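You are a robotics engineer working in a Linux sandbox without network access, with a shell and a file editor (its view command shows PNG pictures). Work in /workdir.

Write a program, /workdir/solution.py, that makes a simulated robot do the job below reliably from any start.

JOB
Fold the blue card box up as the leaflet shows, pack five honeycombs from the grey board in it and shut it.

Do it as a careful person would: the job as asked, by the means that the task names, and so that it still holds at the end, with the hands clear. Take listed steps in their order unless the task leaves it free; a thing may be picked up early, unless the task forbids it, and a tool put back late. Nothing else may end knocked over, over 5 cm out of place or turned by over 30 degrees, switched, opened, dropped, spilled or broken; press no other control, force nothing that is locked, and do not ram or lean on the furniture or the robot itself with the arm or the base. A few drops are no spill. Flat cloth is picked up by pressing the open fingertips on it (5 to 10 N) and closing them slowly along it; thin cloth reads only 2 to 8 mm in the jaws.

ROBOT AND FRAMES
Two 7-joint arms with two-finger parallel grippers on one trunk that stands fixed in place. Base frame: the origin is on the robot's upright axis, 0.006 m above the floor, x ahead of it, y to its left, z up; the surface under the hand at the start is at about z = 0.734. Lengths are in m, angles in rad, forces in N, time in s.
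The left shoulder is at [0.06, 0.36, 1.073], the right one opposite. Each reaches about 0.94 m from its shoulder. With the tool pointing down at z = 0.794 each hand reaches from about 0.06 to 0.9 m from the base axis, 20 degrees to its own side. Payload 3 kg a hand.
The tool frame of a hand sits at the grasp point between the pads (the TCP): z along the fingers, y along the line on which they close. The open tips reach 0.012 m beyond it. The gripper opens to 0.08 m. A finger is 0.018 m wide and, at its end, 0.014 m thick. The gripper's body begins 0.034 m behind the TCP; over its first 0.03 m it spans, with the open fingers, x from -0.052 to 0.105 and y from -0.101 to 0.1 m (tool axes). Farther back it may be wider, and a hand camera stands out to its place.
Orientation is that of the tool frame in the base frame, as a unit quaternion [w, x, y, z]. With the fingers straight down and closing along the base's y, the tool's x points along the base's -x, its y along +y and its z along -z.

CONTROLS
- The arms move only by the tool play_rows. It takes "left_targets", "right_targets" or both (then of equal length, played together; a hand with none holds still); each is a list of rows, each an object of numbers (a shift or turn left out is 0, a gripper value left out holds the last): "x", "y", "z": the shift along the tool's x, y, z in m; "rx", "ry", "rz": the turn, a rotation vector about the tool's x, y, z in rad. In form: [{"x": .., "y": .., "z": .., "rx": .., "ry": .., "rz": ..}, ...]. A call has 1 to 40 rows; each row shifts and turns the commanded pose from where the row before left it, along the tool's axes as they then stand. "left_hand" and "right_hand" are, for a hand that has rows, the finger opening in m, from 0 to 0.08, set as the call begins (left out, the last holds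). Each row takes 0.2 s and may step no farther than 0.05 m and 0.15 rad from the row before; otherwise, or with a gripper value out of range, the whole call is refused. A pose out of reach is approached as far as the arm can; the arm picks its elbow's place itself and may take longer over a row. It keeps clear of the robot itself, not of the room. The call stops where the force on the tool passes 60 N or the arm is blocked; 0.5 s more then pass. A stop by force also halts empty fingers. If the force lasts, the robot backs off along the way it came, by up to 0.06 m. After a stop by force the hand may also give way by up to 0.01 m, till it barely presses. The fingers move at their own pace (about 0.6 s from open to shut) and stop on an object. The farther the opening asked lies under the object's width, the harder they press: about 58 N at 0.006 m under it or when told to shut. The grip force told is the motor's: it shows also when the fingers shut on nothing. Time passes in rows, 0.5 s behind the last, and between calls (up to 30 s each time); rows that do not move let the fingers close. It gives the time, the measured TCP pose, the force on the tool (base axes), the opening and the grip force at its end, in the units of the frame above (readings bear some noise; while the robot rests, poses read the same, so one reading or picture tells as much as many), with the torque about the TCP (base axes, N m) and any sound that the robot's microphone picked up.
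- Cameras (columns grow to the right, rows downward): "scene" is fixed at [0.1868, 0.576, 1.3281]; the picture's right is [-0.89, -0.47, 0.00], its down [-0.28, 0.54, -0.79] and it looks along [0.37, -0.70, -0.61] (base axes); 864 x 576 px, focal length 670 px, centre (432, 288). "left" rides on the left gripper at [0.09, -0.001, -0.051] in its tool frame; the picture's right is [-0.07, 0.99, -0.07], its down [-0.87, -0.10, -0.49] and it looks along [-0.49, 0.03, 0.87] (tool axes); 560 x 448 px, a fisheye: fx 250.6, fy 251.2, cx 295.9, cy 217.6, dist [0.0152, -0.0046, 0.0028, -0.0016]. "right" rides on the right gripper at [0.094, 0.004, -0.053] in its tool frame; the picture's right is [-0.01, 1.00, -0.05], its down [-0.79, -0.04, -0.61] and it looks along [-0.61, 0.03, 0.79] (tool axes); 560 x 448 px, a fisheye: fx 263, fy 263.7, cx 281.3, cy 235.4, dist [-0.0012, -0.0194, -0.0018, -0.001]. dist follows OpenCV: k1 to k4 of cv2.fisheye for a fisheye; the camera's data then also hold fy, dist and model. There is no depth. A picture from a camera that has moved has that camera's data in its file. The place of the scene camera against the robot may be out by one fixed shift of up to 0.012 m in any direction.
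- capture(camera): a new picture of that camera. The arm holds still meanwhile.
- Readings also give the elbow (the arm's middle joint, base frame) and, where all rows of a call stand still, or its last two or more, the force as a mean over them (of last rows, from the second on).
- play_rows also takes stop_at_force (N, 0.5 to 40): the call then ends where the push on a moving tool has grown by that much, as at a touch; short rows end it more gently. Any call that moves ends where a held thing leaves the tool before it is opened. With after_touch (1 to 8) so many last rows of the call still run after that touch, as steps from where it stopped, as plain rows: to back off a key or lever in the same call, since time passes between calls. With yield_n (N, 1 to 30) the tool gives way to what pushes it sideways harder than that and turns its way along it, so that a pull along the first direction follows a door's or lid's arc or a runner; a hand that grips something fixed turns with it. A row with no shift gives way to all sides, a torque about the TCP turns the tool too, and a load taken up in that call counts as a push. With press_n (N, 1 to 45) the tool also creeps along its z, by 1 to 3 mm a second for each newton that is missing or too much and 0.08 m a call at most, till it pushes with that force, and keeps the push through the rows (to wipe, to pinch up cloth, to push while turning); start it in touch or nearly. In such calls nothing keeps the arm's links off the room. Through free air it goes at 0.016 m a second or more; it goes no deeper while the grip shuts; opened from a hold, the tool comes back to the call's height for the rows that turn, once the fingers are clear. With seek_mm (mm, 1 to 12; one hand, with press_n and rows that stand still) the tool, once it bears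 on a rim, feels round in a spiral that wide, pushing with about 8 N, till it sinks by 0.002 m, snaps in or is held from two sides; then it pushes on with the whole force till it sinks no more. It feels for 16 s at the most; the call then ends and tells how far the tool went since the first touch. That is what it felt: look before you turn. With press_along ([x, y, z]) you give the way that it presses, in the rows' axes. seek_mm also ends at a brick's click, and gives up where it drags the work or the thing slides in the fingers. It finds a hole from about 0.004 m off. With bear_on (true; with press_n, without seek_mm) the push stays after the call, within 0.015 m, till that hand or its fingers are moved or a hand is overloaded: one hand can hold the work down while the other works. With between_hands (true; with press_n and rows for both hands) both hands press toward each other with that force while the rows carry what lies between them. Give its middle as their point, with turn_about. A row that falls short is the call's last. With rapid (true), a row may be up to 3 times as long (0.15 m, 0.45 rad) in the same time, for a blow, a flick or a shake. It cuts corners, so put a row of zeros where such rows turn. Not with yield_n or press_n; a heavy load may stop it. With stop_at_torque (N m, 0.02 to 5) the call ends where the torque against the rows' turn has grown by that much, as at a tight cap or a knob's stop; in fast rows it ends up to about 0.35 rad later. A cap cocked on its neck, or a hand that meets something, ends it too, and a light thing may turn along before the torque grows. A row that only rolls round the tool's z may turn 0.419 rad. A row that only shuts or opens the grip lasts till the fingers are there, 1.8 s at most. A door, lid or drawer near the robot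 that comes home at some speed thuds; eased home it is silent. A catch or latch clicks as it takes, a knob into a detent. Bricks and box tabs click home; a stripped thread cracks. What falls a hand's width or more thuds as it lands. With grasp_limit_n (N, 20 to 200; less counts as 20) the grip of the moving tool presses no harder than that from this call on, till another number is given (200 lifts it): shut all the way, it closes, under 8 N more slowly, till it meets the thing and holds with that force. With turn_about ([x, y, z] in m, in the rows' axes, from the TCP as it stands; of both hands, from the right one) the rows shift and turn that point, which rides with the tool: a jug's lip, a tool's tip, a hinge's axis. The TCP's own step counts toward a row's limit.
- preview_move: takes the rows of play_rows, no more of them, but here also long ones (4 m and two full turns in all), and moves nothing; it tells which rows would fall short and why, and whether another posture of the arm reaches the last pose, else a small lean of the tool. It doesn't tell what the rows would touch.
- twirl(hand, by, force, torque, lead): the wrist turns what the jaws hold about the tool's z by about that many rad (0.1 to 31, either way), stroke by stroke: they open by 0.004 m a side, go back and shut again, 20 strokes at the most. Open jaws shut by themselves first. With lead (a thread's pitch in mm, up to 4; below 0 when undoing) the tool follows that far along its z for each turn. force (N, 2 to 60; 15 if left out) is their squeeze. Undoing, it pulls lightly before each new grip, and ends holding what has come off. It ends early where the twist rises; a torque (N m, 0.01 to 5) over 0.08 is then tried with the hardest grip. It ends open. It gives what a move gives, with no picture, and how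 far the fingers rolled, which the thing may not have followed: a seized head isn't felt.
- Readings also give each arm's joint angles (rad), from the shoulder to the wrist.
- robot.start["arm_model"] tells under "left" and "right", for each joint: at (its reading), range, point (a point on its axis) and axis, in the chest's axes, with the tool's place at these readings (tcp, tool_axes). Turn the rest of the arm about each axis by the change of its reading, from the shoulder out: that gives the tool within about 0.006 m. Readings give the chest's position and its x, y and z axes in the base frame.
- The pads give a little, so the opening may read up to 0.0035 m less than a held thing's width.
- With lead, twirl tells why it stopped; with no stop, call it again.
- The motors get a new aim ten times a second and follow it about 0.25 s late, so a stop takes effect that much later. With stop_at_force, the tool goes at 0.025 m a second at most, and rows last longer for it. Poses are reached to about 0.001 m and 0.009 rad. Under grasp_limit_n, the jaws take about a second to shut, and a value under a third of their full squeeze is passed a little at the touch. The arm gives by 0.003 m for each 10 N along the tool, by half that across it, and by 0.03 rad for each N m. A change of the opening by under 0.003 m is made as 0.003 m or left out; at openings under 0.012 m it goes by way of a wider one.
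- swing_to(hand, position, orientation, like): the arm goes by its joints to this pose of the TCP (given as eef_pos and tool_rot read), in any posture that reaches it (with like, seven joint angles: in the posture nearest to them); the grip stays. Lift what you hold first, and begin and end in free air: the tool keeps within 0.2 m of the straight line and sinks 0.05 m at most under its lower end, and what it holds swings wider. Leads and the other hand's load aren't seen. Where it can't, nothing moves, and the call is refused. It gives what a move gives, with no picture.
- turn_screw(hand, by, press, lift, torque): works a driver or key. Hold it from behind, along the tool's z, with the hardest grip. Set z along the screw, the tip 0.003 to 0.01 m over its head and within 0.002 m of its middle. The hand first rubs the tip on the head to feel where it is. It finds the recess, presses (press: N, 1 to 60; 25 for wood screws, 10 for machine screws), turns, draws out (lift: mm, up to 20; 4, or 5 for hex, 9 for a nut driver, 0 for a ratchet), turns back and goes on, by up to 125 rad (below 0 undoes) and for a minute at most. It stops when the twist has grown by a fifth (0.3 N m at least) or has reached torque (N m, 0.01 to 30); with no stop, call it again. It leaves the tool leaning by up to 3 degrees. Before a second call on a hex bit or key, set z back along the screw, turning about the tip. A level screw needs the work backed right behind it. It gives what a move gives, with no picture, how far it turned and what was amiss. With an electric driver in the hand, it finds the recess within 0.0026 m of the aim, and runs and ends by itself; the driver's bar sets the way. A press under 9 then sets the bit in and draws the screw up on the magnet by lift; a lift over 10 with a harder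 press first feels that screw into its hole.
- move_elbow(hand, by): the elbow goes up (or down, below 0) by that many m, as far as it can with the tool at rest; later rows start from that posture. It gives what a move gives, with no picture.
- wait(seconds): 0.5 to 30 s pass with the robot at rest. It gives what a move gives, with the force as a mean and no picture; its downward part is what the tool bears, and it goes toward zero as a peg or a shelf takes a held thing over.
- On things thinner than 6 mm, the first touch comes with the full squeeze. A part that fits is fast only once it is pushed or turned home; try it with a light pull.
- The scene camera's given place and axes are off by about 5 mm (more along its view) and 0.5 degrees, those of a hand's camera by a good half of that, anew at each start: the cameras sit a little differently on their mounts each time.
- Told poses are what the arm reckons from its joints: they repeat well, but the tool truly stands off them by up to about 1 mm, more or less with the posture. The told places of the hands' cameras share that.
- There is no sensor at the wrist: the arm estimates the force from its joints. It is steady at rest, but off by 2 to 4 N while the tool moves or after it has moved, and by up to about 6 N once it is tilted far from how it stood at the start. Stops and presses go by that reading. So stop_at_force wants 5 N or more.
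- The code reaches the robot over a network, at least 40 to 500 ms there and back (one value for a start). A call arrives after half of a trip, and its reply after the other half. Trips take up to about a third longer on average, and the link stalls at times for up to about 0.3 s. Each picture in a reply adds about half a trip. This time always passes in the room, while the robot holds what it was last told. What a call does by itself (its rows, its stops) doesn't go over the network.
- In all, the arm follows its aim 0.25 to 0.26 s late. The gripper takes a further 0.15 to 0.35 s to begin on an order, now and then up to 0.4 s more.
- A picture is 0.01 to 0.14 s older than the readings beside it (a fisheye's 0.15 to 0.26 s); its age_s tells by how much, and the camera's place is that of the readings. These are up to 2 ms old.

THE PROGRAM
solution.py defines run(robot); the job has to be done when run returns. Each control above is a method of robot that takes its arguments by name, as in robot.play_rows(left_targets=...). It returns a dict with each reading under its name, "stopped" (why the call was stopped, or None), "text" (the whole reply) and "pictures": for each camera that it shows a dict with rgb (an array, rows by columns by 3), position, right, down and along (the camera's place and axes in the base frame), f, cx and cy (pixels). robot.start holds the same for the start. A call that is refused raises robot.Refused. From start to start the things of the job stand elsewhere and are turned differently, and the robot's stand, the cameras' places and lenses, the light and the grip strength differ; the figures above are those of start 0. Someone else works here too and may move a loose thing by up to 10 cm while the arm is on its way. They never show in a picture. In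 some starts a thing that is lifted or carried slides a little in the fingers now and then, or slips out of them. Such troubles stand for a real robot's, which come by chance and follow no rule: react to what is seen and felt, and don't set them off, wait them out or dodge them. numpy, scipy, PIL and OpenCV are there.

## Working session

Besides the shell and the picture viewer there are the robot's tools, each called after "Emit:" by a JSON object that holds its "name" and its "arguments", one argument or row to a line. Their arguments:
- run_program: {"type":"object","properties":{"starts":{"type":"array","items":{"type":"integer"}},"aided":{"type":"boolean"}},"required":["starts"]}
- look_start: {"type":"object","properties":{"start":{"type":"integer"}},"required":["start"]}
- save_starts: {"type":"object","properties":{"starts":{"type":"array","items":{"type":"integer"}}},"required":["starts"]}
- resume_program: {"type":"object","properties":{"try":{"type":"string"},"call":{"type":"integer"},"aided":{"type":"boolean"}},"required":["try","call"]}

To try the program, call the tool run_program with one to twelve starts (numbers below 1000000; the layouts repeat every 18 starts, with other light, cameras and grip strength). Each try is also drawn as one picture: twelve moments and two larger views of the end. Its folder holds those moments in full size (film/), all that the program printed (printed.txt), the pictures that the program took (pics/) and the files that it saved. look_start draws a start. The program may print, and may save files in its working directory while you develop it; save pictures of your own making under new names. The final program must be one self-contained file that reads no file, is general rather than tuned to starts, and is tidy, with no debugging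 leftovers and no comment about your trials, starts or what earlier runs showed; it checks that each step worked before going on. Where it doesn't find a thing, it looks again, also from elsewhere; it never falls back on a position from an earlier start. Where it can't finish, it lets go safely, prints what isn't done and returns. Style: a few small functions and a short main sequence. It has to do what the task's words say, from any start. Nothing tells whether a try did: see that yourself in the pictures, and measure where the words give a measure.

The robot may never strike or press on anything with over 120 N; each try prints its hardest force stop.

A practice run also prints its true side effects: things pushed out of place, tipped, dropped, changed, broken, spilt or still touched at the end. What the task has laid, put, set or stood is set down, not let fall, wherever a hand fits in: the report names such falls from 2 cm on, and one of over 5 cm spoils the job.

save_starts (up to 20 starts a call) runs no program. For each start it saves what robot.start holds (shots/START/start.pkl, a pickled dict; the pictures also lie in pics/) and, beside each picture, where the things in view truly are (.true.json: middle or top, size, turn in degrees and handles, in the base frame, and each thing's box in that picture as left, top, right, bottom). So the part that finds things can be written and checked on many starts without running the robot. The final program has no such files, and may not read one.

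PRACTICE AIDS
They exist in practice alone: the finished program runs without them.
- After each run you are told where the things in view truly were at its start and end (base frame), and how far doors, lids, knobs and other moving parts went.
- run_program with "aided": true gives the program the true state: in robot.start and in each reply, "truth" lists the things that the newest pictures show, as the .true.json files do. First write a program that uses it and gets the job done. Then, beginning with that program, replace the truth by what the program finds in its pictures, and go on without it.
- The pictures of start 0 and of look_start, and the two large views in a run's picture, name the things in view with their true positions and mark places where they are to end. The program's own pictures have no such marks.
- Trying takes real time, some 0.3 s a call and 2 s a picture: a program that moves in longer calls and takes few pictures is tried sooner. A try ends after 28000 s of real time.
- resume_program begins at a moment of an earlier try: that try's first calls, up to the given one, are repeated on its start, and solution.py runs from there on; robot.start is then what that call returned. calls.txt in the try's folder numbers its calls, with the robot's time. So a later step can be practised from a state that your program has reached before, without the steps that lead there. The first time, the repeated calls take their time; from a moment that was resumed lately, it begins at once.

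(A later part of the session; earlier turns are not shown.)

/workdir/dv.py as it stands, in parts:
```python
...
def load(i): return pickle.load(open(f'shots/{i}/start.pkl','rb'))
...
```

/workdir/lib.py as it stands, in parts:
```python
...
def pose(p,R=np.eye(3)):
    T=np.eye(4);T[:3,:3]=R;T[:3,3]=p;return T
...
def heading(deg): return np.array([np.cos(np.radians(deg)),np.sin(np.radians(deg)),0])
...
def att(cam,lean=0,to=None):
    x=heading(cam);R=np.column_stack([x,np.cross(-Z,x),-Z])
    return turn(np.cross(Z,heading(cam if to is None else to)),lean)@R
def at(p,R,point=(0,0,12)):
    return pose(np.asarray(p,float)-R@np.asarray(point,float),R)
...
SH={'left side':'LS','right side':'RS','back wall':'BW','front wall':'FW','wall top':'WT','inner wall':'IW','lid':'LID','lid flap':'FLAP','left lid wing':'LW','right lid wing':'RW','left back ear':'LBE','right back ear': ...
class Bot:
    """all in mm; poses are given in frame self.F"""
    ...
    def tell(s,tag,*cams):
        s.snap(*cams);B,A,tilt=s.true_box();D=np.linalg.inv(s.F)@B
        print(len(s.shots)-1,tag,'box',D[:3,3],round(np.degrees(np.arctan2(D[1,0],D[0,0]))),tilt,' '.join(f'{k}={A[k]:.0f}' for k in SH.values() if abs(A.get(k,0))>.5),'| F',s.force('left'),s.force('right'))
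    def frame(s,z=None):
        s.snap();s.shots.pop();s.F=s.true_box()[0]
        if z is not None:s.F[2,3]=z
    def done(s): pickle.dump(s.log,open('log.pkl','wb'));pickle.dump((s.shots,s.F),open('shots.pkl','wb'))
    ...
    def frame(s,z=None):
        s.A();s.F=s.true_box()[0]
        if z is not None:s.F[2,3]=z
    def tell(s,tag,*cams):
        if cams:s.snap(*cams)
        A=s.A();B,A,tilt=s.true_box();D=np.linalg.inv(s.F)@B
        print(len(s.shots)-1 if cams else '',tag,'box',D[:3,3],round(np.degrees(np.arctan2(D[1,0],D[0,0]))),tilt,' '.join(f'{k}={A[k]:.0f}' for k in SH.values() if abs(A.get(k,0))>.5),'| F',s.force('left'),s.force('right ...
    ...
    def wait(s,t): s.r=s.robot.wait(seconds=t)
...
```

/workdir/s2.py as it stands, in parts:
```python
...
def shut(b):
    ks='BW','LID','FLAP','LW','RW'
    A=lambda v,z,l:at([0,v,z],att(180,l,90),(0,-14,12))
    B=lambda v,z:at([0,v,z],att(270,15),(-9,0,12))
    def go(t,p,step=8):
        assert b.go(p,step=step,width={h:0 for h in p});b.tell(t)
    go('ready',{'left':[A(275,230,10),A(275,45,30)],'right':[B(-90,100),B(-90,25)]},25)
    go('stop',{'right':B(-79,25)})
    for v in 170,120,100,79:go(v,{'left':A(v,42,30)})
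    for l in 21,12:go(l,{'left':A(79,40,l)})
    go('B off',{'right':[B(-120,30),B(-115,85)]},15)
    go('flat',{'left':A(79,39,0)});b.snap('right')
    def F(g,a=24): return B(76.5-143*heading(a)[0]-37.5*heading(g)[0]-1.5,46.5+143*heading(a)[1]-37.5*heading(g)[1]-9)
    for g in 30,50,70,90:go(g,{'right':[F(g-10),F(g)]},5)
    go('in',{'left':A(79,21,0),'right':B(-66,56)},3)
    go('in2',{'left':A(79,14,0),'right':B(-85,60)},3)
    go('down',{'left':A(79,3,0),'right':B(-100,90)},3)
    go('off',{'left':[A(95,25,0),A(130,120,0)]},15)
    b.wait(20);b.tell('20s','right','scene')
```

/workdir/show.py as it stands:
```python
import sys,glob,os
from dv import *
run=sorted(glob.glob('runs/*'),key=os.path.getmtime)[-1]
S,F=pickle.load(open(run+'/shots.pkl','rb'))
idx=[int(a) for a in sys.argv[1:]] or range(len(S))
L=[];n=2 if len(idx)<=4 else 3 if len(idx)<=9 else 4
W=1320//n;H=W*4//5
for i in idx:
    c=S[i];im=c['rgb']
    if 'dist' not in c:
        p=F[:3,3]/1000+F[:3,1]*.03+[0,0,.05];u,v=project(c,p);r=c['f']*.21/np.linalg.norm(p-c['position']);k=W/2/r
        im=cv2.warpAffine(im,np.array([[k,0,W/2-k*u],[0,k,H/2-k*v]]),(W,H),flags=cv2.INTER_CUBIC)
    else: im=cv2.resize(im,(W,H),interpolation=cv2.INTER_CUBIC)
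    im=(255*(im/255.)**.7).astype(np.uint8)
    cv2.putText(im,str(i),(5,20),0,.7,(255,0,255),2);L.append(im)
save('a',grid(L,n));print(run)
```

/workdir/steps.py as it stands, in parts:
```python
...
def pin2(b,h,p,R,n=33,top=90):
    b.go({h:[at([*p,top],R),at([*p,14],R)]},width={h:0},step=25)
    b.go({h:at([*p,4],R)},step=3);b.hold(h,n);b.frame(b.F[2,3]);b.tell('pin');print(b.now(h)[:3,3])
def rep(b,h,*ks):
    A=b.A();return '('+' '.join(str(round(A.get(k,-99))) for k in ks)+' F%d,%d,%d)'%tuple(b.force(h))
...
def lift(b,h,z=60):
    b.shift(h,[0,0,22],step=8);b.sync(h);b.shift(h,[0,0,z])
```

Emit:
{"name": "resume_program", "arguments": {
  "try": "034_start11",
  "call": 151,
  "aided": true
}}

```text
start 11: the program crashed; ended at 493 s after 66 calls; force stops 1, the hardest at 65 N; side effects: cake box front is still touched; cake box flap is still touched; picture: runs/038_start11/film.png
truly, at the start (base frame, m): blue card box middle [0.438, 0.039, 0.744], turned -85.0 degrees; honeycomb middle [0.52, -0.158, 0.771], turned -161.0 degrees; blue card box inside top [0.44, 0.039, 0.746], turned -85.0 degrees; honeycomb middle [0.473, -0.211, 0.771], turned -80.0 degrees; honeycomb middle [0.615, -0.244, 0.771], turned -127.0 degrees; honeycomb middle [0.526, -0.228, 0.771], turned -164.0 degrees; honeycomb middle [0.57, -0.295, 0.771], turned 159.0 degrees; blue card box left back ear middle [0.528, 0.15, 0.744], turned to 0.0 degrees (shut 90.0, open 0.0); blue card box back wall middle [0.537, 0.047, 0.744], turned to -0.0 degrees (shut 90.0, open 0.0); blue card box left lid wing middle [0.626, 0.148, 0.744], turned to 0.0 degrees (shut 90.0, open 0.0); blue card box lid middle [0.631, 0.054, 0.744], turned to 0.0 degrees (shut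 90.0, open 0.0); blue card box left side middle [0.43, 0.142, 0.744], turned to 0.0 degrees (shut 90.0, open 0.0); blue card box right back ear middle [0.545, -0.057, 0.744], turned to 0.0 degrees (shut 90.0, open 0.0); blue card box right lid wing middle [0.641, -0.039, 0.744], turned to 0.0 degrees (shut 90.0, open 0.0); blue card box lid flap middle [0.72, 0.061, 0.744], turned to 0.0 degrees (shut 90.0, open 0.0); blue card box right side middle [0.447, -0.065, 0.744], turned to 0.0 degrees (shut 90.0, open 0.0)
truly, at the end (base frame, m): blue card box middle [0.526, 0.096, 0.757], turned -9.0 degrees; honeycomb middle [0.52, -0.158, 0.771], turned -161.0 degrees; blue card box inside top [0.527, 0.098, 0.758], turned -9.0 degrees; honeycomb middle [0.473, -0.211, 0.771], turned -80.0 degrees; honeycomb middle [0.615, -0.244, 0.771], turned -127.0 degrees; honeycomb middle [0.526, -0.228, 0.771], turned -164.0 degrees; honeycomb middle [0.57, -0.295, 0.771], turned 159.0 degrees; blue card box front wall middle [0.515, 0.025, 0.792], turned to 89.4 degrees (shut 90.0, open 0.0); blue card box inner wall middle [0.517, 0.032, 0.791], turned to 94.2 degrees (shut 90.0, open 0.0); blue card box wall top middle [0.517, 0.031, 0.813], turned to 84.9 degrees (shut 90.0, open 0.0); blue card box lid middle [0.552, 0.261, 0.799], turned to 49.3 degrees (shut 90.0, open 0.0); blue card box lid flap middle [0.557, 0.292, 0.863], turned to 96.8 degrees (shut 90.0, open 0.0); blue card box left lid wing middle [0.474, 0.262, 0.812], turned to 90.8 degrees (shut 90.0, open 0.0); blue card box right lid wing middle [0.626, 0.239, 0.812], turned to 90.3 degrees (shut 90.0, open 0.0); blue card box right side middle [0.608, 0.087, 0.779], turned to 88.8 degrees (shut 90.0,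 open 0.0); blue card box left side middle [0.446, 0.112, 0.779], turned to 89.6 degrees (shut 90.0, open 0.0)
truly, parts that move: blue card box left back ear turns from 90 (shut) to 0 (open) degrees: 0 at the start, 0 to 84.8 on the way, 84.8 at the end; blue card box back wall turns from 90 (shut) to 0 (open) degrees: -0 at the start, -0.1 to -0 on the way, -0 at the end; blue card box left lid wing turns from 90 (shut) to 0 (open) degrees: 0 at the start, 0 to 152.9 on the way, 90.8 at the end; blue card box lid turns from 90 (shut) to 0 (open) degrees: 0 at the start, 0 to 57 on the way, 49.3 at the end; blue card box left side turns from 90 (shut) to 0 (open) degrees: 0 at the start, 0 to 89.6 on the way, 89.6 at the end; blue card box right back ear turns from 90 (shut) to 0 (open) degrees: 0 at the start, 0 to 80.8 on the way, 80.8 at the end; blue card box right lid wing turns from 90 (shut) to 0 (open) degrees: 0 at the start, 0 to 152.1 on the way, 90.3 at the end; blue card box lid flap turns from 90 (shut) to 0 (open) degrees: 0 at the start, 0 to 114.5 on the way, 96.8 at the end
 dragged box [ 0.   0.  -0.7] 0 0 LS=90 RS=90 FW=89 WT=85 IW=94 RFE=90 | F [ 1.9 -0.9 -0.2] [ 1.2 -1.6 -1.2]
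 pin box [ 0.  -0.  -0.7] 0 0 LS=90 RS=90 LBE=85 RBE=80 | F [ 1.3  0.5 -0.1] [ 2.3  4.9 35.1]
[ -2.4 148.8  16.3]
edge -0.9 z 0.2 [16.1 -1.  -0.1]
25 (24 F14,0,-2)50 (49 F11,0,2)75 (76 F5,0,1)100 (102 F4,0,3)125 (127 F2,0,4)150 (152 F1,0,3) free box [ 1.1 -0.9 -0.7] 0 0 LS=90 RS=90 RW=90 LBE=85 RBE=80 | F [-0.  -0.6 -0.5] [ 2.8  5.7 40.6]
edge -2.8 z 0.1 [-7.3 -0.2  2.6]
25 (19 F-13,0,-2)50 (46 F-13,0,6)75 (74 F-9,2,18)100 (102 F-2,0,3)125 (127 F-1,-2,3)150 (152 F-1,-1,4) free box [ 0.1 -1.  -0.7] 0 0 LS=90 RS=90 LW=91 RW=90 LBE=85 RBE=80 | F [ 0.9 -0.7 -0.3] [ 3.6  5.5 39.9]
wings 402.5
edge -2.4 z 0.1 [2.  6.7 0.8]
25 (22 F2,9,-2)50 (47 F0,9,4)75 (87 F2,3,0)100 (110 F2,2,1)125 (114 F0,3,0) free box [ 0.1 -1.  -0.7] 0 0 LS=90 RS=90 FLAP=65 LW=91 RW=90 LBE=85 RBE=80 | F [ 1.1  0.1 -0.8] [ 3.2  5.  40.3]
 pin box [ 0.   0.  -0.7] 0 0 LS=90 RS=90 FW=89 WT=85 IW=94 FLAP=65 LBE=85 RBE=80 RFE=90 | F [-0.  -0.4  1.3] [ 1.1  0.3 31.9]
[  0.6 -38.8  14.8]
edge -1.8 z 0.5 [1.5 8.2 1.9]
25 (-99 F0,3,0)50 (-99 F0,0,0)75 (-99 F1,0,0)100 (-99 F0,0,0) free box [ 0.   0.  -0.7] 0 0 LS=90 RS=89 FW=89 WT=85 IW=94 FLAP=54 LBE=85 RBE=81 RFE=90 | F [-0.7  0.1 -0.4] [ 1.2 -1.  32.3]
0 raised box [-0.9 -1.1 -0.7] 0 0 LS=90 RS=89 FW=89 WT=85 IW=94 FLAP=54 LBE=85 RBE=81 RFE=90 | F [ 0.5 -0.7  0.1] [-0.3 -1.  -0.4]
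483.2
 ready box [ 0.4 -3.   0.3] 0 0 LS=90 RS=89 FW=89 WT=85 IW=94 LID=22 FLAP=59 LW=91 RW=90 | F [1.1 1.2 0.2] [-1.9  0.3  0. ]
 stop box [ 0.1 -1.   1.3] 0 1 LS=90 RS=89 FW=89 WT=85 IW=94 LID=22 FLAP=59 LW=91 RW=90 | F [0.9 1.5 0.6] [-1.8 -1.2  2.4]
  STOP 492.5 stopped in row 14 (left hand): the force on the tool passed its limit at 65 N (the readings are from after the
Traceback (most recent call last):
  File "solution.py", line 17, in run
    shut(b)
    ~~~~^^^
  File "/workdir/s2.py", line 31, in shut
    for v in 170,120,100,79:go(v,{'left':A(v,42,30)})
                            ~~^^^^^^^^^^^^^^^^^^^^^^^
  File "/workdir/s2.py", line 28, in go
    assert b.go(p,step=step,width={h:0 for h in p});b.tell(t)
           ~~~~^^^^^^^^^^^^^^^^^^^^^^^^^^^^^^^^^^^^
AssertionError
```

```bash
cd /workdir && sed 's/LS=90 //; s/RS=90 //; s/  */ /g' runs/038_start11/printed.txt | head -c 4500
```

```text
 dragged box [ 0. 0. -0.7] 0 0 FW=89 WT=85 IW=94 RFE=90 | F [ 1.9 -0.9 -0.2] [ 1.2 -1.6 -1.2]
 pin box [ 0. -0. -0.7] 0 0 LBE=85 RBE=80 | F [ 1.3 0.5 -0.1] [ 2.3 4.9 35.1]
[ -2.4 148.8 16.3]
edge -0.9 z 0.2 [16.1 -1. -0.1]
25 (24 F14,0,-2)50 (49 F11,0,2)75 (76 F5,0,1)100 (102 F4,0,3)125 (127 F2,0,4)150 (152 F1,0,3) free box [ 1.1 -0.9 -0.7] 0 0 RW=90 LBE=85 RBE=80 | F [-0. -0.6 -0.5] [ 2.8 5.7 40.6]
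edge -2.8 z 0.1 [-7.3 -0.2 2.6]
25 (19 F-13,0,-2)50 (46 F-13,0,6)75 (74 F-9,2,18)100 (102 F-2,0,3)125 (127 F-1,-2,3)150 (152 F-1,-1,4) free box [ 0.1 -1. -0.7] 0 0 LW=91 RW=90 LBE=85 RBE=80 | F [ 0.9 -0.7 -0.3] [ 3.6 5.5 39.9]
wings 402.5
edge -2.4 z 0.1 [2. 6.7 0.8]
25 (22 F2,9,-2)50 (47 F0,9,4)75 (87 F2,3,0)100 (110 F2,2,1)125 (114 F0,3,0) free box [ 0.1 -1. -0.7] 0 0 FLAP=65 LW=91 RW=90 LBE=85 RBE=80 | F [ 1.1 0.1 -0.8] [ 3.2 5. 40.3]
 pin box [ 0. 0. -0.7] 0 0 FW=89 WT=85 IW=94 FLAP=65 LBE=85 RBE=80 RFE=90 | F [-0. -0.4 1.3] [ 1.1 0.3 31.9]
[ 0.6 -38.8 14.8]
edge -1.8 z 0.5 [1.5 8.2 1.9]
25 (-99 F0,3,0)50 (-99 F0,0,0)75 (-99 F1,0,0)100 (-99 F0,0,0) free box [ 0. 0. -0.7] 0 0 RS=89 FW=89 WT=85 IW=94 FLAP=54 LBE=85 RBE=81 RFE=90 | F [-0.7 0.1 -0.4] [ 1.2 -1. 32.3]
0 raised box [-0.9 -1.1 -0.7] 0 0 RS=89 FW=89 WT=85 IW=94 FLAP=54 LBE=85 RBE=81 RFE=90 | F [ 0.5 -0.7 0.1] [-0.3 -1. -0.4]
483.2
 ready box [ 0.4 -3. 0.3] 0 0 RS=89 FW=89 WT=85 IW=94 LID=22 FLAP=59 LW=91 RW=90 | F [1.1 1.2 0.2] [-1.9 0.3 0. ]
 stop box [ 0.1 -1. 1.3] 0 1 RS=89 FW=89 WT=85 IW=94 LID=22 FLAP=59 LW=91 RW=90 | F [0.9 1.5 0.6] [-1.8 -1.2 2.4]
 STOP 492.5 stopped in row 14 (left hand): the force on the tool passed its limit at 65 N (the readings are from after the
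Traceback (most recent call last):
 File "solution.py", line 17, in run
 shut(b)
 ~~~~^^^
 File "/workdir/s2.py", line 31, in shut
 for v in 170,120,100,79:go(v,{'left':A(v,42,30)})
 ~~^^^^^^^^^^^^^^^^^^^^^^^
 File "/workdir/s2.py", line 28, in go
 assert b.go(p,step=step,width={h:0 for h in p});b.tell(t)
 ~~~~^^^^^^^^^^^^^^^^^^^^^^^^^^^^^^^^^^^^
AssertionError
```

```bash
cd /workdir; sed -n '193,212p' runs/038_start11/calls.txt | tr '\n' ';'; python3 -c "
import pickle
L=pickle.load(open('runs/038_start11/log.pkl','rb'))
for r,a in L[-16:-3]: print(r['t'],[(t['name'][14:],t['now']) for t in r['truth'] if 'now' in t and t['name'][14:] in('back wall','lid','lid flap','right back ear')],r['left_ft_force'],r['left_eef_pos'])
"
python3 - <<'E'
s=open('/workdir/lib.py').read()
s+='''
    def A(s):
        s.truth=s.r['truth'];return {SH[t['name'][14:]]:t['now'] for t in s.truth if 'now' in t and t['name'].startswith('blue')}
'''
open('/workdir/lib.py','w').write(s)
E
cat >> s2.py <<'E'
def tuck(b):
    h='left';G=lambda v,z=12:at([0,v,z],att(90,10))
    assert b.go({h:[G(115,75),G(115)]},width={h:74},step=25)
    for v in 80,70,60,52,46:b.go({h:G(v)},step=5);print(v,rep(b,h,'LBE','RBE','LS','RS'),end='')
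    b.wait(7);b.go({h:[G(100),G(100,80)]},step=12);b.tell('tucked')
def rise(b):
    h='left'
    def arc(a,r=184):
        k=np.interp(a,[50,90],[0,1]);c,n=heading(a)[:2]
        return at([0,76.5+r*c,r*n],att(180-90*k,14,90),np.array([-9*k,-14*(1-k),12]))
    assert b.go({h:[pose(Z*60)@arc(3,225),arc(3,225)]},width={h:0},step=25)
    b.go({h:arc(2.7,185)},step=4);print(rep(b,h,'BW','LID','FLAP'))
    for a in 6,10,20,40,60,75,90:b.go({h:[arc(a-3),arc(a)]},step=6);print(a,rep(b,h,'BW','LID','FLAP'),end='')
    b.wait(7);b.go({h:[arc(70),arc(50),arc(42,230),pose(Z*80)@arc(42,230)]},step=15);b.tell('up','left')
E
cat > solution.py <<'E'
import sys;sys.path.insert(0,'/workdir')
from s2 import *
def run(robot):
  b=Bot(robot);b.frame(743.2)
  try:
    lift(b,'right');pin2(b,'right',(0,-50),att(270,4),35)
    b.go({'left':at([0,200,100],att(90))})
    tuck(b);rise(b)
    lift(b,'right');b.tell('raised','right');print(b.r['t']);b.frame(743.2)
  finally:b.done()
E
```

```text
193 422.3 s play_rows;194 424.3 s play_rows;195 426.1 s wait;196 430.8 s play_rows;197 432.3 s play_rows;198 433.5 s play_rows;199 436.8 s play_rows;200 438.4 s play_rows;201 440.1 s play_rows;202 441.7 s play_rows;203 443.4 s play_rows;204 447.1 s play_rows;205 448.1 s play_rows;206 453.0 s play_rows;207 457.9 s play_rows;208 462.8 s play_rows;209 466.5 s play_rows;210 475.3 s wait;211 480.4 s play_rows;212 481.8 s play_rows;438.4 [('lid flap', 64.7), ('right back ear', 80.4)] [0.0, -0.5, 1.4] [0.5744, 0.4219, 0.8361]
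440.1 [('lid flap', 64.7), ('right back ear', 80.4)] [-0.1, -0.4, 1.3] [0.5741, 0.422, 0.8364]
441.7 [('lid flap', 64.7), ('lid', 0.0)] [0.2, 0.3, -1.3] [0.5709, 0.4133, 0.7633]
443.4 [('lid flap', 64.7), ('lid', 0.0)] [0.3, 0.4, -0.2] [0.5703, 0.4138, 0.7557]
447.1 [('lid flap', 110.0), ('lid', 0.6)] [2.6, 7.9, 1.9] [0.5662, 0.3804, 0.7555]
448.1 [('lid flap', 110.2), ('lid', 0.6)] [3.8, 9.5, 1.8] [0.5661, 0.3802, 0.7555]
453.0 [('lid flap', 75.8), ('lid', 17.6)] [0.6, 3.3, 1.0] [0.5635, 0.3615, 0.8325]
457.9 [('lid flap', 65.0), ('lid', 29.4)] [-0.1, 0.7, -0.7] [0.5566, 0.3141, 0.8927]
462.8 [('lid flap', 65.1), ('lid', 49.0)] [2.1, 0.6, -0.2] [0.5474, 0.2395, 0.9284]
466.5 [('lid flap', 74.8), ('lid', 56.9)] [-0.5, 0.2, 0.4] [0.5395, 0.1894, 0.9336]
480.4 [('lid flap', 54.2), ('right back ear', 80.8)] [-0.7, 0.2, -0.4] [0.5614, 0.3496, 0.9328]
481.8 [('lid flap', 54.2), ('right back ear', 80.8)] [-0.5, -0.5, 0.4] [0.562, 0.3495, 0.9323]
483.2 [('lid flap', 54.2), ('right back ear', 80.8)] [0.4, -0.8, 0.1] [0.5618, 0.3496, 0.9324]
```

Emit:
{"name": "resume_program", "arguments": {
  "try": "038_start11",
  "call": 196,
  "aided": true
}}

```text
start 11: the program ran to its end; ended at 506 s after 29 calls; force stops 0; side effects: none; picture: runs/039_start11/film.png
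truly, at the start (base frame, m): blue card box middle [0.438, 0.039, 0.744], turned -85.0 degrees; honeycomb middle [0.52, -0.158, 0.771], turned -161.0 degrees; blue card box inside top [0.44, 0.039, 0.746], turned -85.0 degrees; honeycomb middle [0.473, -0.211, 0.771], turned -80.0 degrees; honeycomb middle [0.615, -0.244, 0.771], turned -127.0 degrees; honeycomb middle [0.526, -0.228, 0.771], turned -164.0 degrees; honeycomb middle [0.57, -0.295, 0.771], turned 159.0 degrees; blue card box left back ear middle [0.528, 0.15, 0.744], turned to 0.0 degrees (shut 90.0, open 0.0); blue card box back wall middle [0.537, 0.047, 0.744], turned to -0.0 degrees (shut 90.0, open 0.0); blue card box left lid wing middle [0.626, 0.148, 0.744], turned to 0.0 degrees (shut 90.0, open 0.0); blue card box lid middle [0.631, 0.054, 0.744], turned to 0.0 degrees (shut 90.0, open 0.0); blue card box left side middle [0.43, 0.142, 0.744], turned to 0.0 degrees (shut 90.0, open 0.0); blue card box right back ear middle [0.545, -0.057, 0.744], turned to 0.0 degrees (shut 90.0, open 0.0); blue card box right lid wing middle [0.641, -0.039, 0.744], turned to 0.0 degrees (shut 90.0, open 0.0); blue card box lid flap middle [0.72, 0.061, 0.744], turned to 0.0 degrees (shut 90.0, open 0.0); blue card box right side middle [0.447, -0.065, 0.744], turned to 0.0 degrees (shut 90.0, open 0.0)
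truly, at the end (base frame, m): blue card box middle [0.525, 0.102, 0.744], turned -8.0 degrees; blue card box inside top [0.525, 0.103, 0.746], turned -8.0 degrees; honeycomb middle [0.473, -0.211, 0.771], turned -80.0 degrees; blue card box wall top middle [0.515, 0.029, 0.79], turned to 84.9 degrees (shut 90.0, open 0.0); blue card box inner wall middle [0.515, 0.033, 0.768], turned to 94.2 degrees (shut 90.0, open 0.0); blue card box front wall middle [0.514, 0.026, 0.767], turned to 89.4 degrees (shut 90.0, open 0.0); blue card box right side middle [0.606, 0.09, 0.767], turned to 89.5 degrees (shut 90.0, open 0.0); blue card box left side middle [0.444, 0.113, 0.767], turned to 89.6 degrees (shut 90.0, open 0.0); blue card box right back ear middle [0.591, 0.168, 0.767], turned to 85.1 degrees (shut 90.0, open 0.0); blue card box left back ear middle [0.48, 0.184, 0.767], turned to 85.0 degrees (shut 90.0, open 0.0); blue card box back wall middle [0.539, 0.2, 0.744], turned to -0.0 degrees (shut 90.0, open 0.0); blue card box lid flap middle [0.562, 0.363, 0.798], turned to 64.8 degrees (shut 90.0, open 0.0); blue card box right lid wing middle [0.628, 0.279, 0.779], turned to 90.3 degrees (shut 90.0, open 0.0); blue card box left lid wing middle [0.476, 0.3, 0.779], turned to 90.8 degrees (shut 90.0, open 0.0); blue card box lid middle [0.552, 0.291, 0.762], turned to 14.4 degrees (shut 90.0, open 0.0); grey board middle [0.545, -0.225, 0.752], turned -118.0 degrees
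truly, parts that move: blue card box left back ear turns from 90 (shut) to 0 (open) degrees: 0 at the start, 0 to 143.5 on the way, 85 at the end; blue card box back wall turns from 90 (shut) to 0 (open) degrees: -0 at the start, -0.1 to -0 on the way, -0 at the end; blue card box left lid wing turns from 90 (shut) to 0 (open) degrees: 0 at the start, 0 to 152.9 on the way, 90.8 at the end; blue card box lid turns from 90 (shut) to 0 (open) degrees: 0 at the start, 0 to 49 on the way, 14.4 at the end; blue card box left side turns from 90 (shut) to 0 (open) degrees: 0 at the start, 0 to 89.6 on the way, 89.6 at the end; blue card box right back ear turns from 90 (shut) to 0 (open) degrees: 0 at the start, 0 to 145.9 on the way, 85.1 at the end; blue card box right lid wing turns from 90 (shut) to 0 (open) degrees: 0 at the start, 0 to 152.1 on the way, 90.3 at the end; blue card box lid flap turns from 90 (shut) to 0 (open) degrees: 0 at the start, 0 to 114.5 on the way, 64.8 at the end
 pin box [ 0.   0.  -0.7] 0 0 LS=90 RS=90 FW=89 WT=85 IW=94 FLAP=65 LBE=85 RBE=80 RFE=90 | F [ 0.8 -0.9  0.7] [-0.2 -2.2 35.9]
[  1.2 -48.1  14.8]
80 (96 95 90 90 F1,1,0)70 (114 114 90 90 F1,1,0)60 (130 132 90 90 F1,1,0)52 (139 142 90 90 F0,1,0)46 (144 146 90 90 F0,1,1) tucked box [ 0.   0.  -0.7] 0 0 LS=90 RS=90 FW=89 WT=85 IW=94 LBE=85 RBE=85 RFE=90 | F [ 1.8 -0.7 -0.3] [ 0.2 -0.1 36.8]
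(-99 0 102 F1,6,3)
6 (-99 4 106 F0,6,-1)10 (-99 6 104 F1,5,0)20 (-99 12 103 F0,5,0)40 (-99 32 82 F-1,4,0)60 (-99 49 77 F0,0,0)75 (0 -99 -99 F0,1,0)90 (0 -99 -99 F1,2,0)0 up box [ 0.   0.  -0.7] 0 0 LS=90 RS=90 FW=89 WT=85 IW=94 LBE=85 RBE=85 RFE=90 | F [ 1.2 -0.1 -0.7] [-0.  -0.6 37.6]
1 raised box [-1.6 -3.2 -0.7] 0 0 LS=90 RS=90 FW=89 WT=85 IW=94 FLAP=65 LW=91 RW=90 LBE=85 RBE=85 RFE=90 | F [1.6 0.1 0.9] [ 0.4 -0.5 -0.2]
505.1
```

```bash
cd /workdir && grep -o "BW=[-0-9]*" runs/*/printed.txt | sort | uniq -c | head; python3 -c "
import pickle,glob
for f in sorted(glob.glob('runs/*/log.pkl')):
  L=pickle.load(open(f,'rb'));v=[t['now'] for r,a in L for t in r['truth'] if t['name'].endswith('back wall')]
  if v:print(f[5:8],min(v),max(v),end='; ')
L=pickle.load(open('runs/027_start11/log.pkl','rb'))
for r,a in L[3:14]: print(r['t'],[(t['name'][14:],t['now']) for t in sorted(r['truth'],key=lambda t:t['name']) if 'now' in t and t['name'][14:] in('front wall','wall top','inner wall','right front ear','right side','left side','left front ear')],r['right_ft_force'])
L=pickle.load(open('runs/039_start11/log.pkl','rb'))
for r,a in L[-14:]: print(r['t'],[(t['name'][14:],t['now']) for t in sorted(r['truth'],key=lambda t:t['name']) if 'now' in t and t['name'][14:] in('back wall','lid','right back ear','right side','left side','left back ear')],r['left_ft_force'],len(r['truth']))
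"; python3 show.py
```

```text
      1 runs/013_start11/printed.txt:BW=-6
      1 runs/014_start11/printed.txt:BW=-6
      1 runs/028_start11/printed.txt:BW=18
      1 runs/028_start11/printed.txt:BW=2
      2 runs/028_start11/printed.txt:BW=25
      1 runs/028_start11/printed.txt:BW=34
015 -0.0 -0.0; 017 -0.0 -0.0; 018 -0.0 -0.0; 019 -0.0 -0.0; 021 -0.0 -0.0; 022 -0.0 -0.0; 023 -0.0 -0.0; 024 -0.0 -0.0; 025 -0.0 -0.0; 026 -0.0 -0.0; 027 -0.0 -0.0; 028 -0.0 40.8; 029 -0.0 -0.0; 030 -0.0 -0.0; 031 -0.0 0.1; 032 -5.2 -0.0; 033 -2.1 -0.0; 034 -2.6 -0.0; 035 -0.1 -0.0; 037 -0.0 -0.0; 038 -0.1 -0.0; 039 -0.0 -0.0; 194.1 [('front wall', 0.0), ('inner wall', 0.0), ('left front ear', 72.2), ('left side', 86.6), ('right front ear', 76.4), ('right side', 86.1)] [1.2, 0.2, -0.7]
196.7 [('front wall', 0.0), ('inner wall', 0.0), ('left front ear', 72.2), ('left side', 86.6), ('right side', 86.1), ('wall top', -0.0)] [-1.1, 0.7, -0.3]
202.8 [('front wall', 1.0), ('inner wall', 1.3), ('left front ear', 72.2), ('left side', 86.6), ('right side', 86.1), ('wall top', 1.3)] [-9.7, -4.2, 2.8]
204.8 [('front wall', 10.3), ('inner wall', 6.2), ('left front ear', 72.2), ('left side', 86.6), ('right front ear', 76.4), ('wall top', 7.1)] [-6.0, -2.4, 1.0]
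206.9 [('front wall', 22.9), ('inner wall', 8.7), ('left front ear', 72.6), ('left side', 85.2), ('right front ear', 76.4), ('wall top', 10.0)] [-1.5, 1.9, -2.8]
208.9 [('front wall', 38.2), ('inner wall', 8.6), ('left front ear', 75.3), ('left side', 81.2), ('right front ear', 78.2), ('wall top', 9.8)] [-1.9, -1.4, -0.9]
210.9 [('front wall', 53.9), ('inner wall', 7.7), ('left front ear', 79.1), ('left side', 78.3), ('right front ear', 81.2), ('wall top', 8.8)] [-0.7, -0.2, -1.1]
213.0 [('front wall', 69.8), ('inner wall', 7.0), ('left front ear', 83.8), ('left side', 77.2), ('right front ear', 84.9), ('wall top', 7.9)] [-1.5, 1.4, 2.6]
215.1 [('front wall', 85.8), ('inner wall', 6.3), ('left front ear', 88.4), ('left side', 77.2), ('right front ear', 88.6), ('wall top', 7.2)] [-2.6, 0.8, 2.1]
216.7 [('front wall', 91.9), ('inner wall', 8.7), ('left front ear', 97.0), ('left side', 77.1), ('right front ear', 99.4), ('wall top', 11.0)] [-5.3, -1.1, -0.5]
218.2 [('front wall', 94.3), ('inner wall', 12.0), ('left front ear', 109.4), ('left side', 77.1), ('right front ear', 118.6), ('wall top', 16.4)] [-5.3, -0.2, -1.8]
453.8 [('back wall', 0.0), ('left back ear', 143.5), ('left side', 89.6), ('right back ear', 145.9), ('right side', 89.5)] [0.9, 1.2, 1.3] 16
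464.7 [('back wall', 0.0), ('left back ear', 85.1), ('left side', 89.6), ('right back ear', 85.2), ('right side', 89.5)] [1.7, -0.9, -0.3] 16
468.6 [('left side', 89.6), ('lid', -0.0), ('right back ear', 85.2), ('right side', 89.5)] [0.7, 1.3, 0.7] 16
471.7 [('left side', 89.6), ('lid', -0.0), ('right side', 89.5)] [2.5, 6.4, 3.8] 16
473.1 [('left side', 89.6), ('lid', 3.5), ('right side', 89.5)] [1.1, 6.7, -1.6] 16
474.6 [('left side', 89.6), ('lid', 5.5), ('right side', 89.5)] [2.2, 5.1, 0.1] 16
476.6 [('left side', 89.6), ('lid', 11.9), ('right side', 89.5)] [1.4, 5.4, 0.4] 16
479.9 [('left side', 89.6), ('lid', 32.5), ('right side', 89.5)] [-0.9, 4.3, 0.7] 16
483.1 [('left side', 89.6), ('lid', 49.0), ('right side', 89.5)] [1.0, 0.4, 0.0] 16
485.8 [('back wall', -0.0), ('left back ear', 85.1), ('left side', 89.6), ('right back ear', 85.1), ('right side', 89.5)] [1.0, 1.0, -0.2] 16
488.6 [('back wall', -0.0), ('left back ear', 85.1), ('left side', 89.6), ('right back ear', 85.1), ('right side', 89.5)] [1.6, 2.2, 0.2] 16
501.7 [('back wall', -0.0), ('left back ear', 85.1), ('left side', 89.6), ('right back ear', 85.1), ('right side', 89.5)] [1.2, -0.3, -0.7] 16
503.7 [('back wall', -0.0), ('left back ear', 85.0), ('left side', 89.6), ('right back ear', 85.1), ('right side', 89.5)] [1.2, -0.7, -0.6] 16
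505.1 [('back wall', -0.0), ('left back ear', 85.0), ('left side', 89.6), ('right back ear', 85.1), ('right side', 89.5)] [1.6, -0.1, 0.9] 16
runs/039_start11
```

View /workdir/v/a.png

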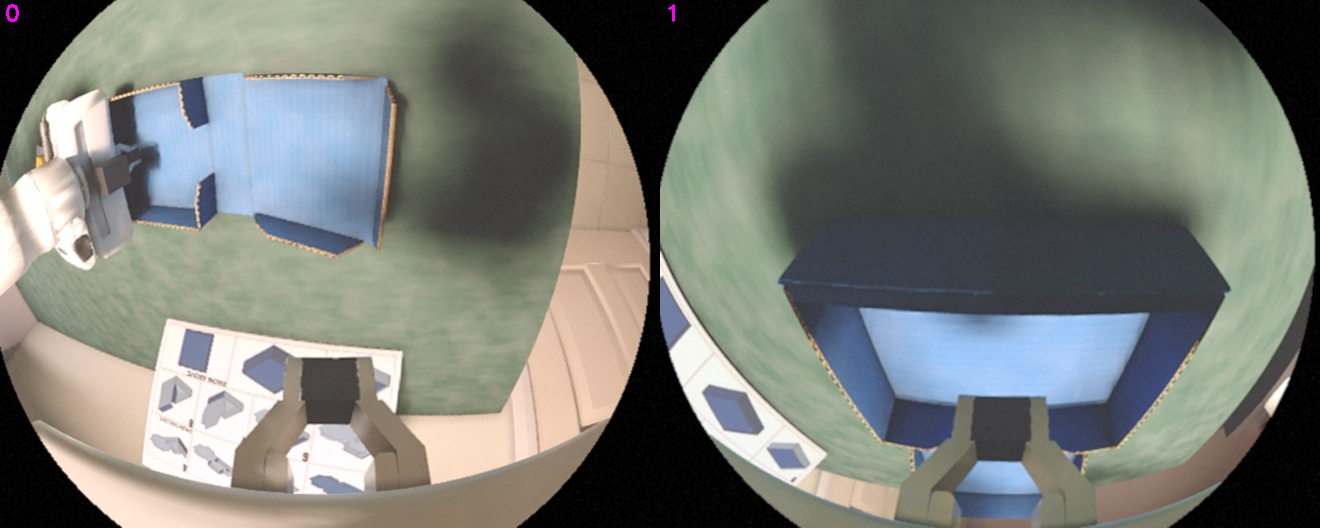

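```bash
cd /workdir; cat >> s2.py <<'E'
def rise(b):
    h='left';arc=lambda a,r=189.5:at([42,76.5+r*heading(a)[0],1.5+r*heading(a)[1]],att(180),(0,0,19))
    assert b.go({h:[pose([0,8,60])@arc(0),pose([0,8,0])@arc(0),arc(0,188)]},width={h:50},step=20)
    b.go({h:[arc(0,188)]*4},width={h:0});print(b.r['left_width'],rep(b,h,'BW','LID','FLAP'))
    for a in 10,20,30,45,60,75,88:b.go({h:[arc(a-5),arc(a)]},step=8);print(a,rep(b,h,'BW','LID','FLAP','RBE'),end='')
    b.wait(7);b.go({h:[arc(a) for a in(80,70,60,52)]},step=15);b.go({h:[arc(52)]*2},width={h:60});b.go({h:[pose([0,-12,45])@arc(52),at([0,150,260],att(180))]},step=15);b.tell('up','left')
E
cat > solution.py <<'E'
import sys;sys.path.insert(0,'/workdir')
from s2 import *
def run(robot):
  b=Bot(robot);b.frame(743.2)
  try:
    lift(b,'right');pin2(b,'right',(-35,-42),att(270,4),40)
    rise(b)
    lift(b,'right');b.tell('raised','right');print(b.r['t']);b.frame(743.2)
    assert b.A()['BW']>40
    shut(b)
  finally:b.done()
E
sed -i "s/for k in SH.values() if abs(A.get(k,0))>.5),'| F',s.force('left'),s.force('right'))/for k in getattr(s,'ks',SH.values()) if abs(A.get(k,0))>.5),'F',*np.r_[s.force('left'),s.force('right')].round().astype(int))/" lib.py; sed -i "s/    ks='BW','LID','FLAP','LW','RW'/    b.ks='BW','LID','FLAP','LW','RW'/" s2.py
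```

```text
(no output)
```

Emit:
{"name": "resume_program", "arguments": {
  "try": "038_start11",
  "call": 196,
  "aided": true
}}

```text
start 11: the program crashed; ended at 481 s after 22 calls; force stops 0; side effects: none; picture: runs/040_start11/film.png
truly, at the start (base frame, m): blue card box middle [0.438, 0.039, 0.744], turned -85.0 degrees; honeycomb middle [0.52, -0.158, 0.771], turned -161.0 degrees; blue card box inside top [0.44, 0.039, 0.746], turned -85.0 degrees; honeycomb middle [0.473, -0.211, 0.771], turned -80.0 degrees; honeycomb middle [0.615, -0.244, 0.771], turned -127.0 degrees; honeycomb middle [0.526, -0.228, 0.771], turned -164.0 degrees; honeycomb middle [0.57, -0.295, 0.771], turned 159.0 degrees; blue card box left back ear middle [0.528, 0.15, 0.744], turned to 0.0 degrees (shut 90.0, open 0.0); blue card box back wall middle [0.537, 0.047, 0.744], turned to -0.0 degrees (shut 90.0, open 0.0); blue card box left lid wing middle [0.626, 0.148, 0.744], turned to 0.0 degrees (shut 90.0, open 0.0); blue card box lid middle [0.631, 0.054, 0.744], turned to 0.0 degrees (shut 90.0, open 0.0); blue card box left side middle [0.43, 0.142, 0.744], turned to 0.0 degrees (shut 90.0, open 0.0); blue card box right back ear middle [0.545, -0.057, 0.744], turned to 0.0 degrees (shut 90.0, open 0.0); blue card box right lid wing middle [0.641, -0.039, 0.744], turned to 0.0 degrees (shut 90.0, open 0.0); blue card box lid flap middle [0.72, 0.061, 0.744], turned to 0.0 degrees (shut 90.0, open 0.0); blue card box right side middle [0.447, -0.065, 0.744], turned to 0.0 degrees (shut 90.0, open 0.0)
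truly, at the end (base frame, m): blue card box middle [0.525, 0.102, 0.744], turned -8.0 degrees; blue card box inside top [0.525, 0.103, 0.746], turned -8.0 degrees; honeycomb middle [0.615, -0.244, 0.771], turned -127.0 degrees; blue card box wall top middle [0.515, 0.029, 0.79], turned to 84.9 degrees (shut 90.0, open 0.0); blue card box inner wall middle [0.515, 0.033, 0.768], turned to 94.2 degrees (shut 90.0, open 0.0); blue card box front wall middle [0.514, 0.026, 0.767], turned to 89.4 degrees (shut 90.0, open 0.0); blue card box left side middle [0.444, 0.113, 0.767], turned to 89.5 degrees (shut 90.0, open 0.0); blue card box left back ear middle [0.48, 0.184, 0.767], turned to 85.1 degrees (shut 90.0, open 0.0); blue card box right side middle [0.606, 0.09, 0.767], turned to 88.8 degrees (shut 90.0, open 0.0); blue card box back wall middle [0.538, 0.195, 0.758], turned to 38.4 degrees (shut 90.0, open 0.0); blue card box lid flap middle [0.557, 0.33, 0.878], turned to 31.9 degrees (shut 90.0, open 0.0); blue card box right back ear middle [0.592, 0.169, 0.767], turned to 84.2 degrees (shut 90.0, open 0.0); blue card box right lid wing middle [0.623, 0.249, 0.832], turned to 90.3 degrees (shut 90.0, open 0.0); blue card box lid middle [0.548, 0.268, 0.817], turned to -0.1 degrees (shut 90.0, open 0.0); blue card box left lid wing middle [0.471, 0.27, 0.832], turned to 90.8 degrees (shut 90.0, open 0.0); grey board middle [0.545, -0.225, 0.752], turned -118.0 degrees
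truly, parts that move: blue card box left back ear turns from 90 (shut) to 0 (open) degrees: 0 at the start, 0 to 89.1 on the way, 85.1 at the end; blue card box back wall turns from 90 (shut) to 0 (open) degrees: -0 at the start, -0.1 to 84.1 on the way, 38.4 at the end; blue card box left lid wing turns from 90 (shut) to 0 (open) degrees: 0 at the start, 0 to 90.8 on the way, 90.8 at the end; blue card box lid turns from 90 (shut) to 0 (open) degrees: 0 at the start, -0.1 to 12.4 on the way, -0.1 at the end; blue card box left side turns from 90 (shut) to 0 (open) degrees: 0 at the start, 0 to 89.6 on the way, 89.5 at the end; blue card box right back ear turns from 90 (shut) to 0 (open) degrees: 0 at the start, 0 to 84.4 on the way, 84.2 at the end; blue card box right lid wing turns from 90 (shut) to 0 (open) degrees: 0 at the start, 0 to 90.3 on the way, 90.3 at the end; blue card box lid flap turns from 90 (shut) to 0 (open) degrees: 0 at the start, 0 to 89.8 on the way, 31.9 at the end
 pin box [ 0.   0.  -0.7] 0 0 LS=90 RS=90 FW=89 WT=85 IW=94 FLAP=65 LBE=85 RBE=80 F 0 0 1 2 0 41
[-34.2 -40.2  14.8]
0.0028 (-99 0 90 F1,1,1)
10 (-99 5 78 -99 F0,-2,-2)20 (-99 8 68 -99 F0,-3,-2)30 (22 11 57 -99 F-3,-4,-2)45 (36 12 42 -99 F-2,-2,-5)60 (54 8 28 -99 F-2,-1,-6)75 (69 8 13 -99 F-1,0,-6)88 (82 7 1 -99 F-3,1,-6)0 up box [ 0.9  1.1 -0.7] 0 0 LS=90 RS=89 BW=40 FW=89 WT=85 IW=94 FLAP=32 RW=90 LBE=85 RBE=84 F 1 -1 0 2 2 41
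1 raised box [-1.6 -3.2 -0.7] 0 0 LS=90 RS=89 BW=38 FW=89 WT=85 FLAP=32 RW=90 LBE=85 RBE=84 F 1 0 -1 1 -1 1
480.6
Traceback (most recent call last):
  File "solution.py", line 9, in run
    assert b.A()['BW']>40
           ^^^^^^^^^^^^^^
AssertionError
```

```bash
cd /workdir && sed 's/LS=90 //; s/RS=90 //; s/  */ /g' runs/040_start11/printed.txt | head -c 1200
```

```text
 pin box [ 0. 0. -0.7] 0 0 FW=89 WT=85 IW=94 FLAP=65 LBE=85 RBE=80 F 0 0 1 2 0 41
[-34.2 -40.2 14.8]
0.0028 (-99 0 90 F1,1,1)
10 (-99 5 78 -99 F0,-2,-2)20 (-99 8 68 -99 F0,-3,-2)30 (22 11 57 -99 F-3,-4,-2)45 (36 12 42 -99 F-2,-2,-5)60 (54 8 28 -99 F-2,-1,-6)75 (69 8 13 -99 F-1,0,-6)88 (82 7 1 -99 F-3,1,-6)0 up box [ 0.9 1.1 -0.7] 0 0 RS=89 BW=40 FW=89 WT=85 IW=94 FLAP=32 RW=90 LBE=85 RBE=84 F 1 -1 0 2 2 41
1 raised box [-1.6 -3.2 -0.7] 0 0 RS=89 BW=38 FW=89 WT=85 FLAP=32 RW=90 LBE=85 RBE=84 F 1 0 -1 1 -1 1
480.6
Traceback (most recent call last):
 File "solution.py", line 9, in run
 assert b.A()['BW']>40
 ^^^^^^^^^^^^^^
AssertionError
```

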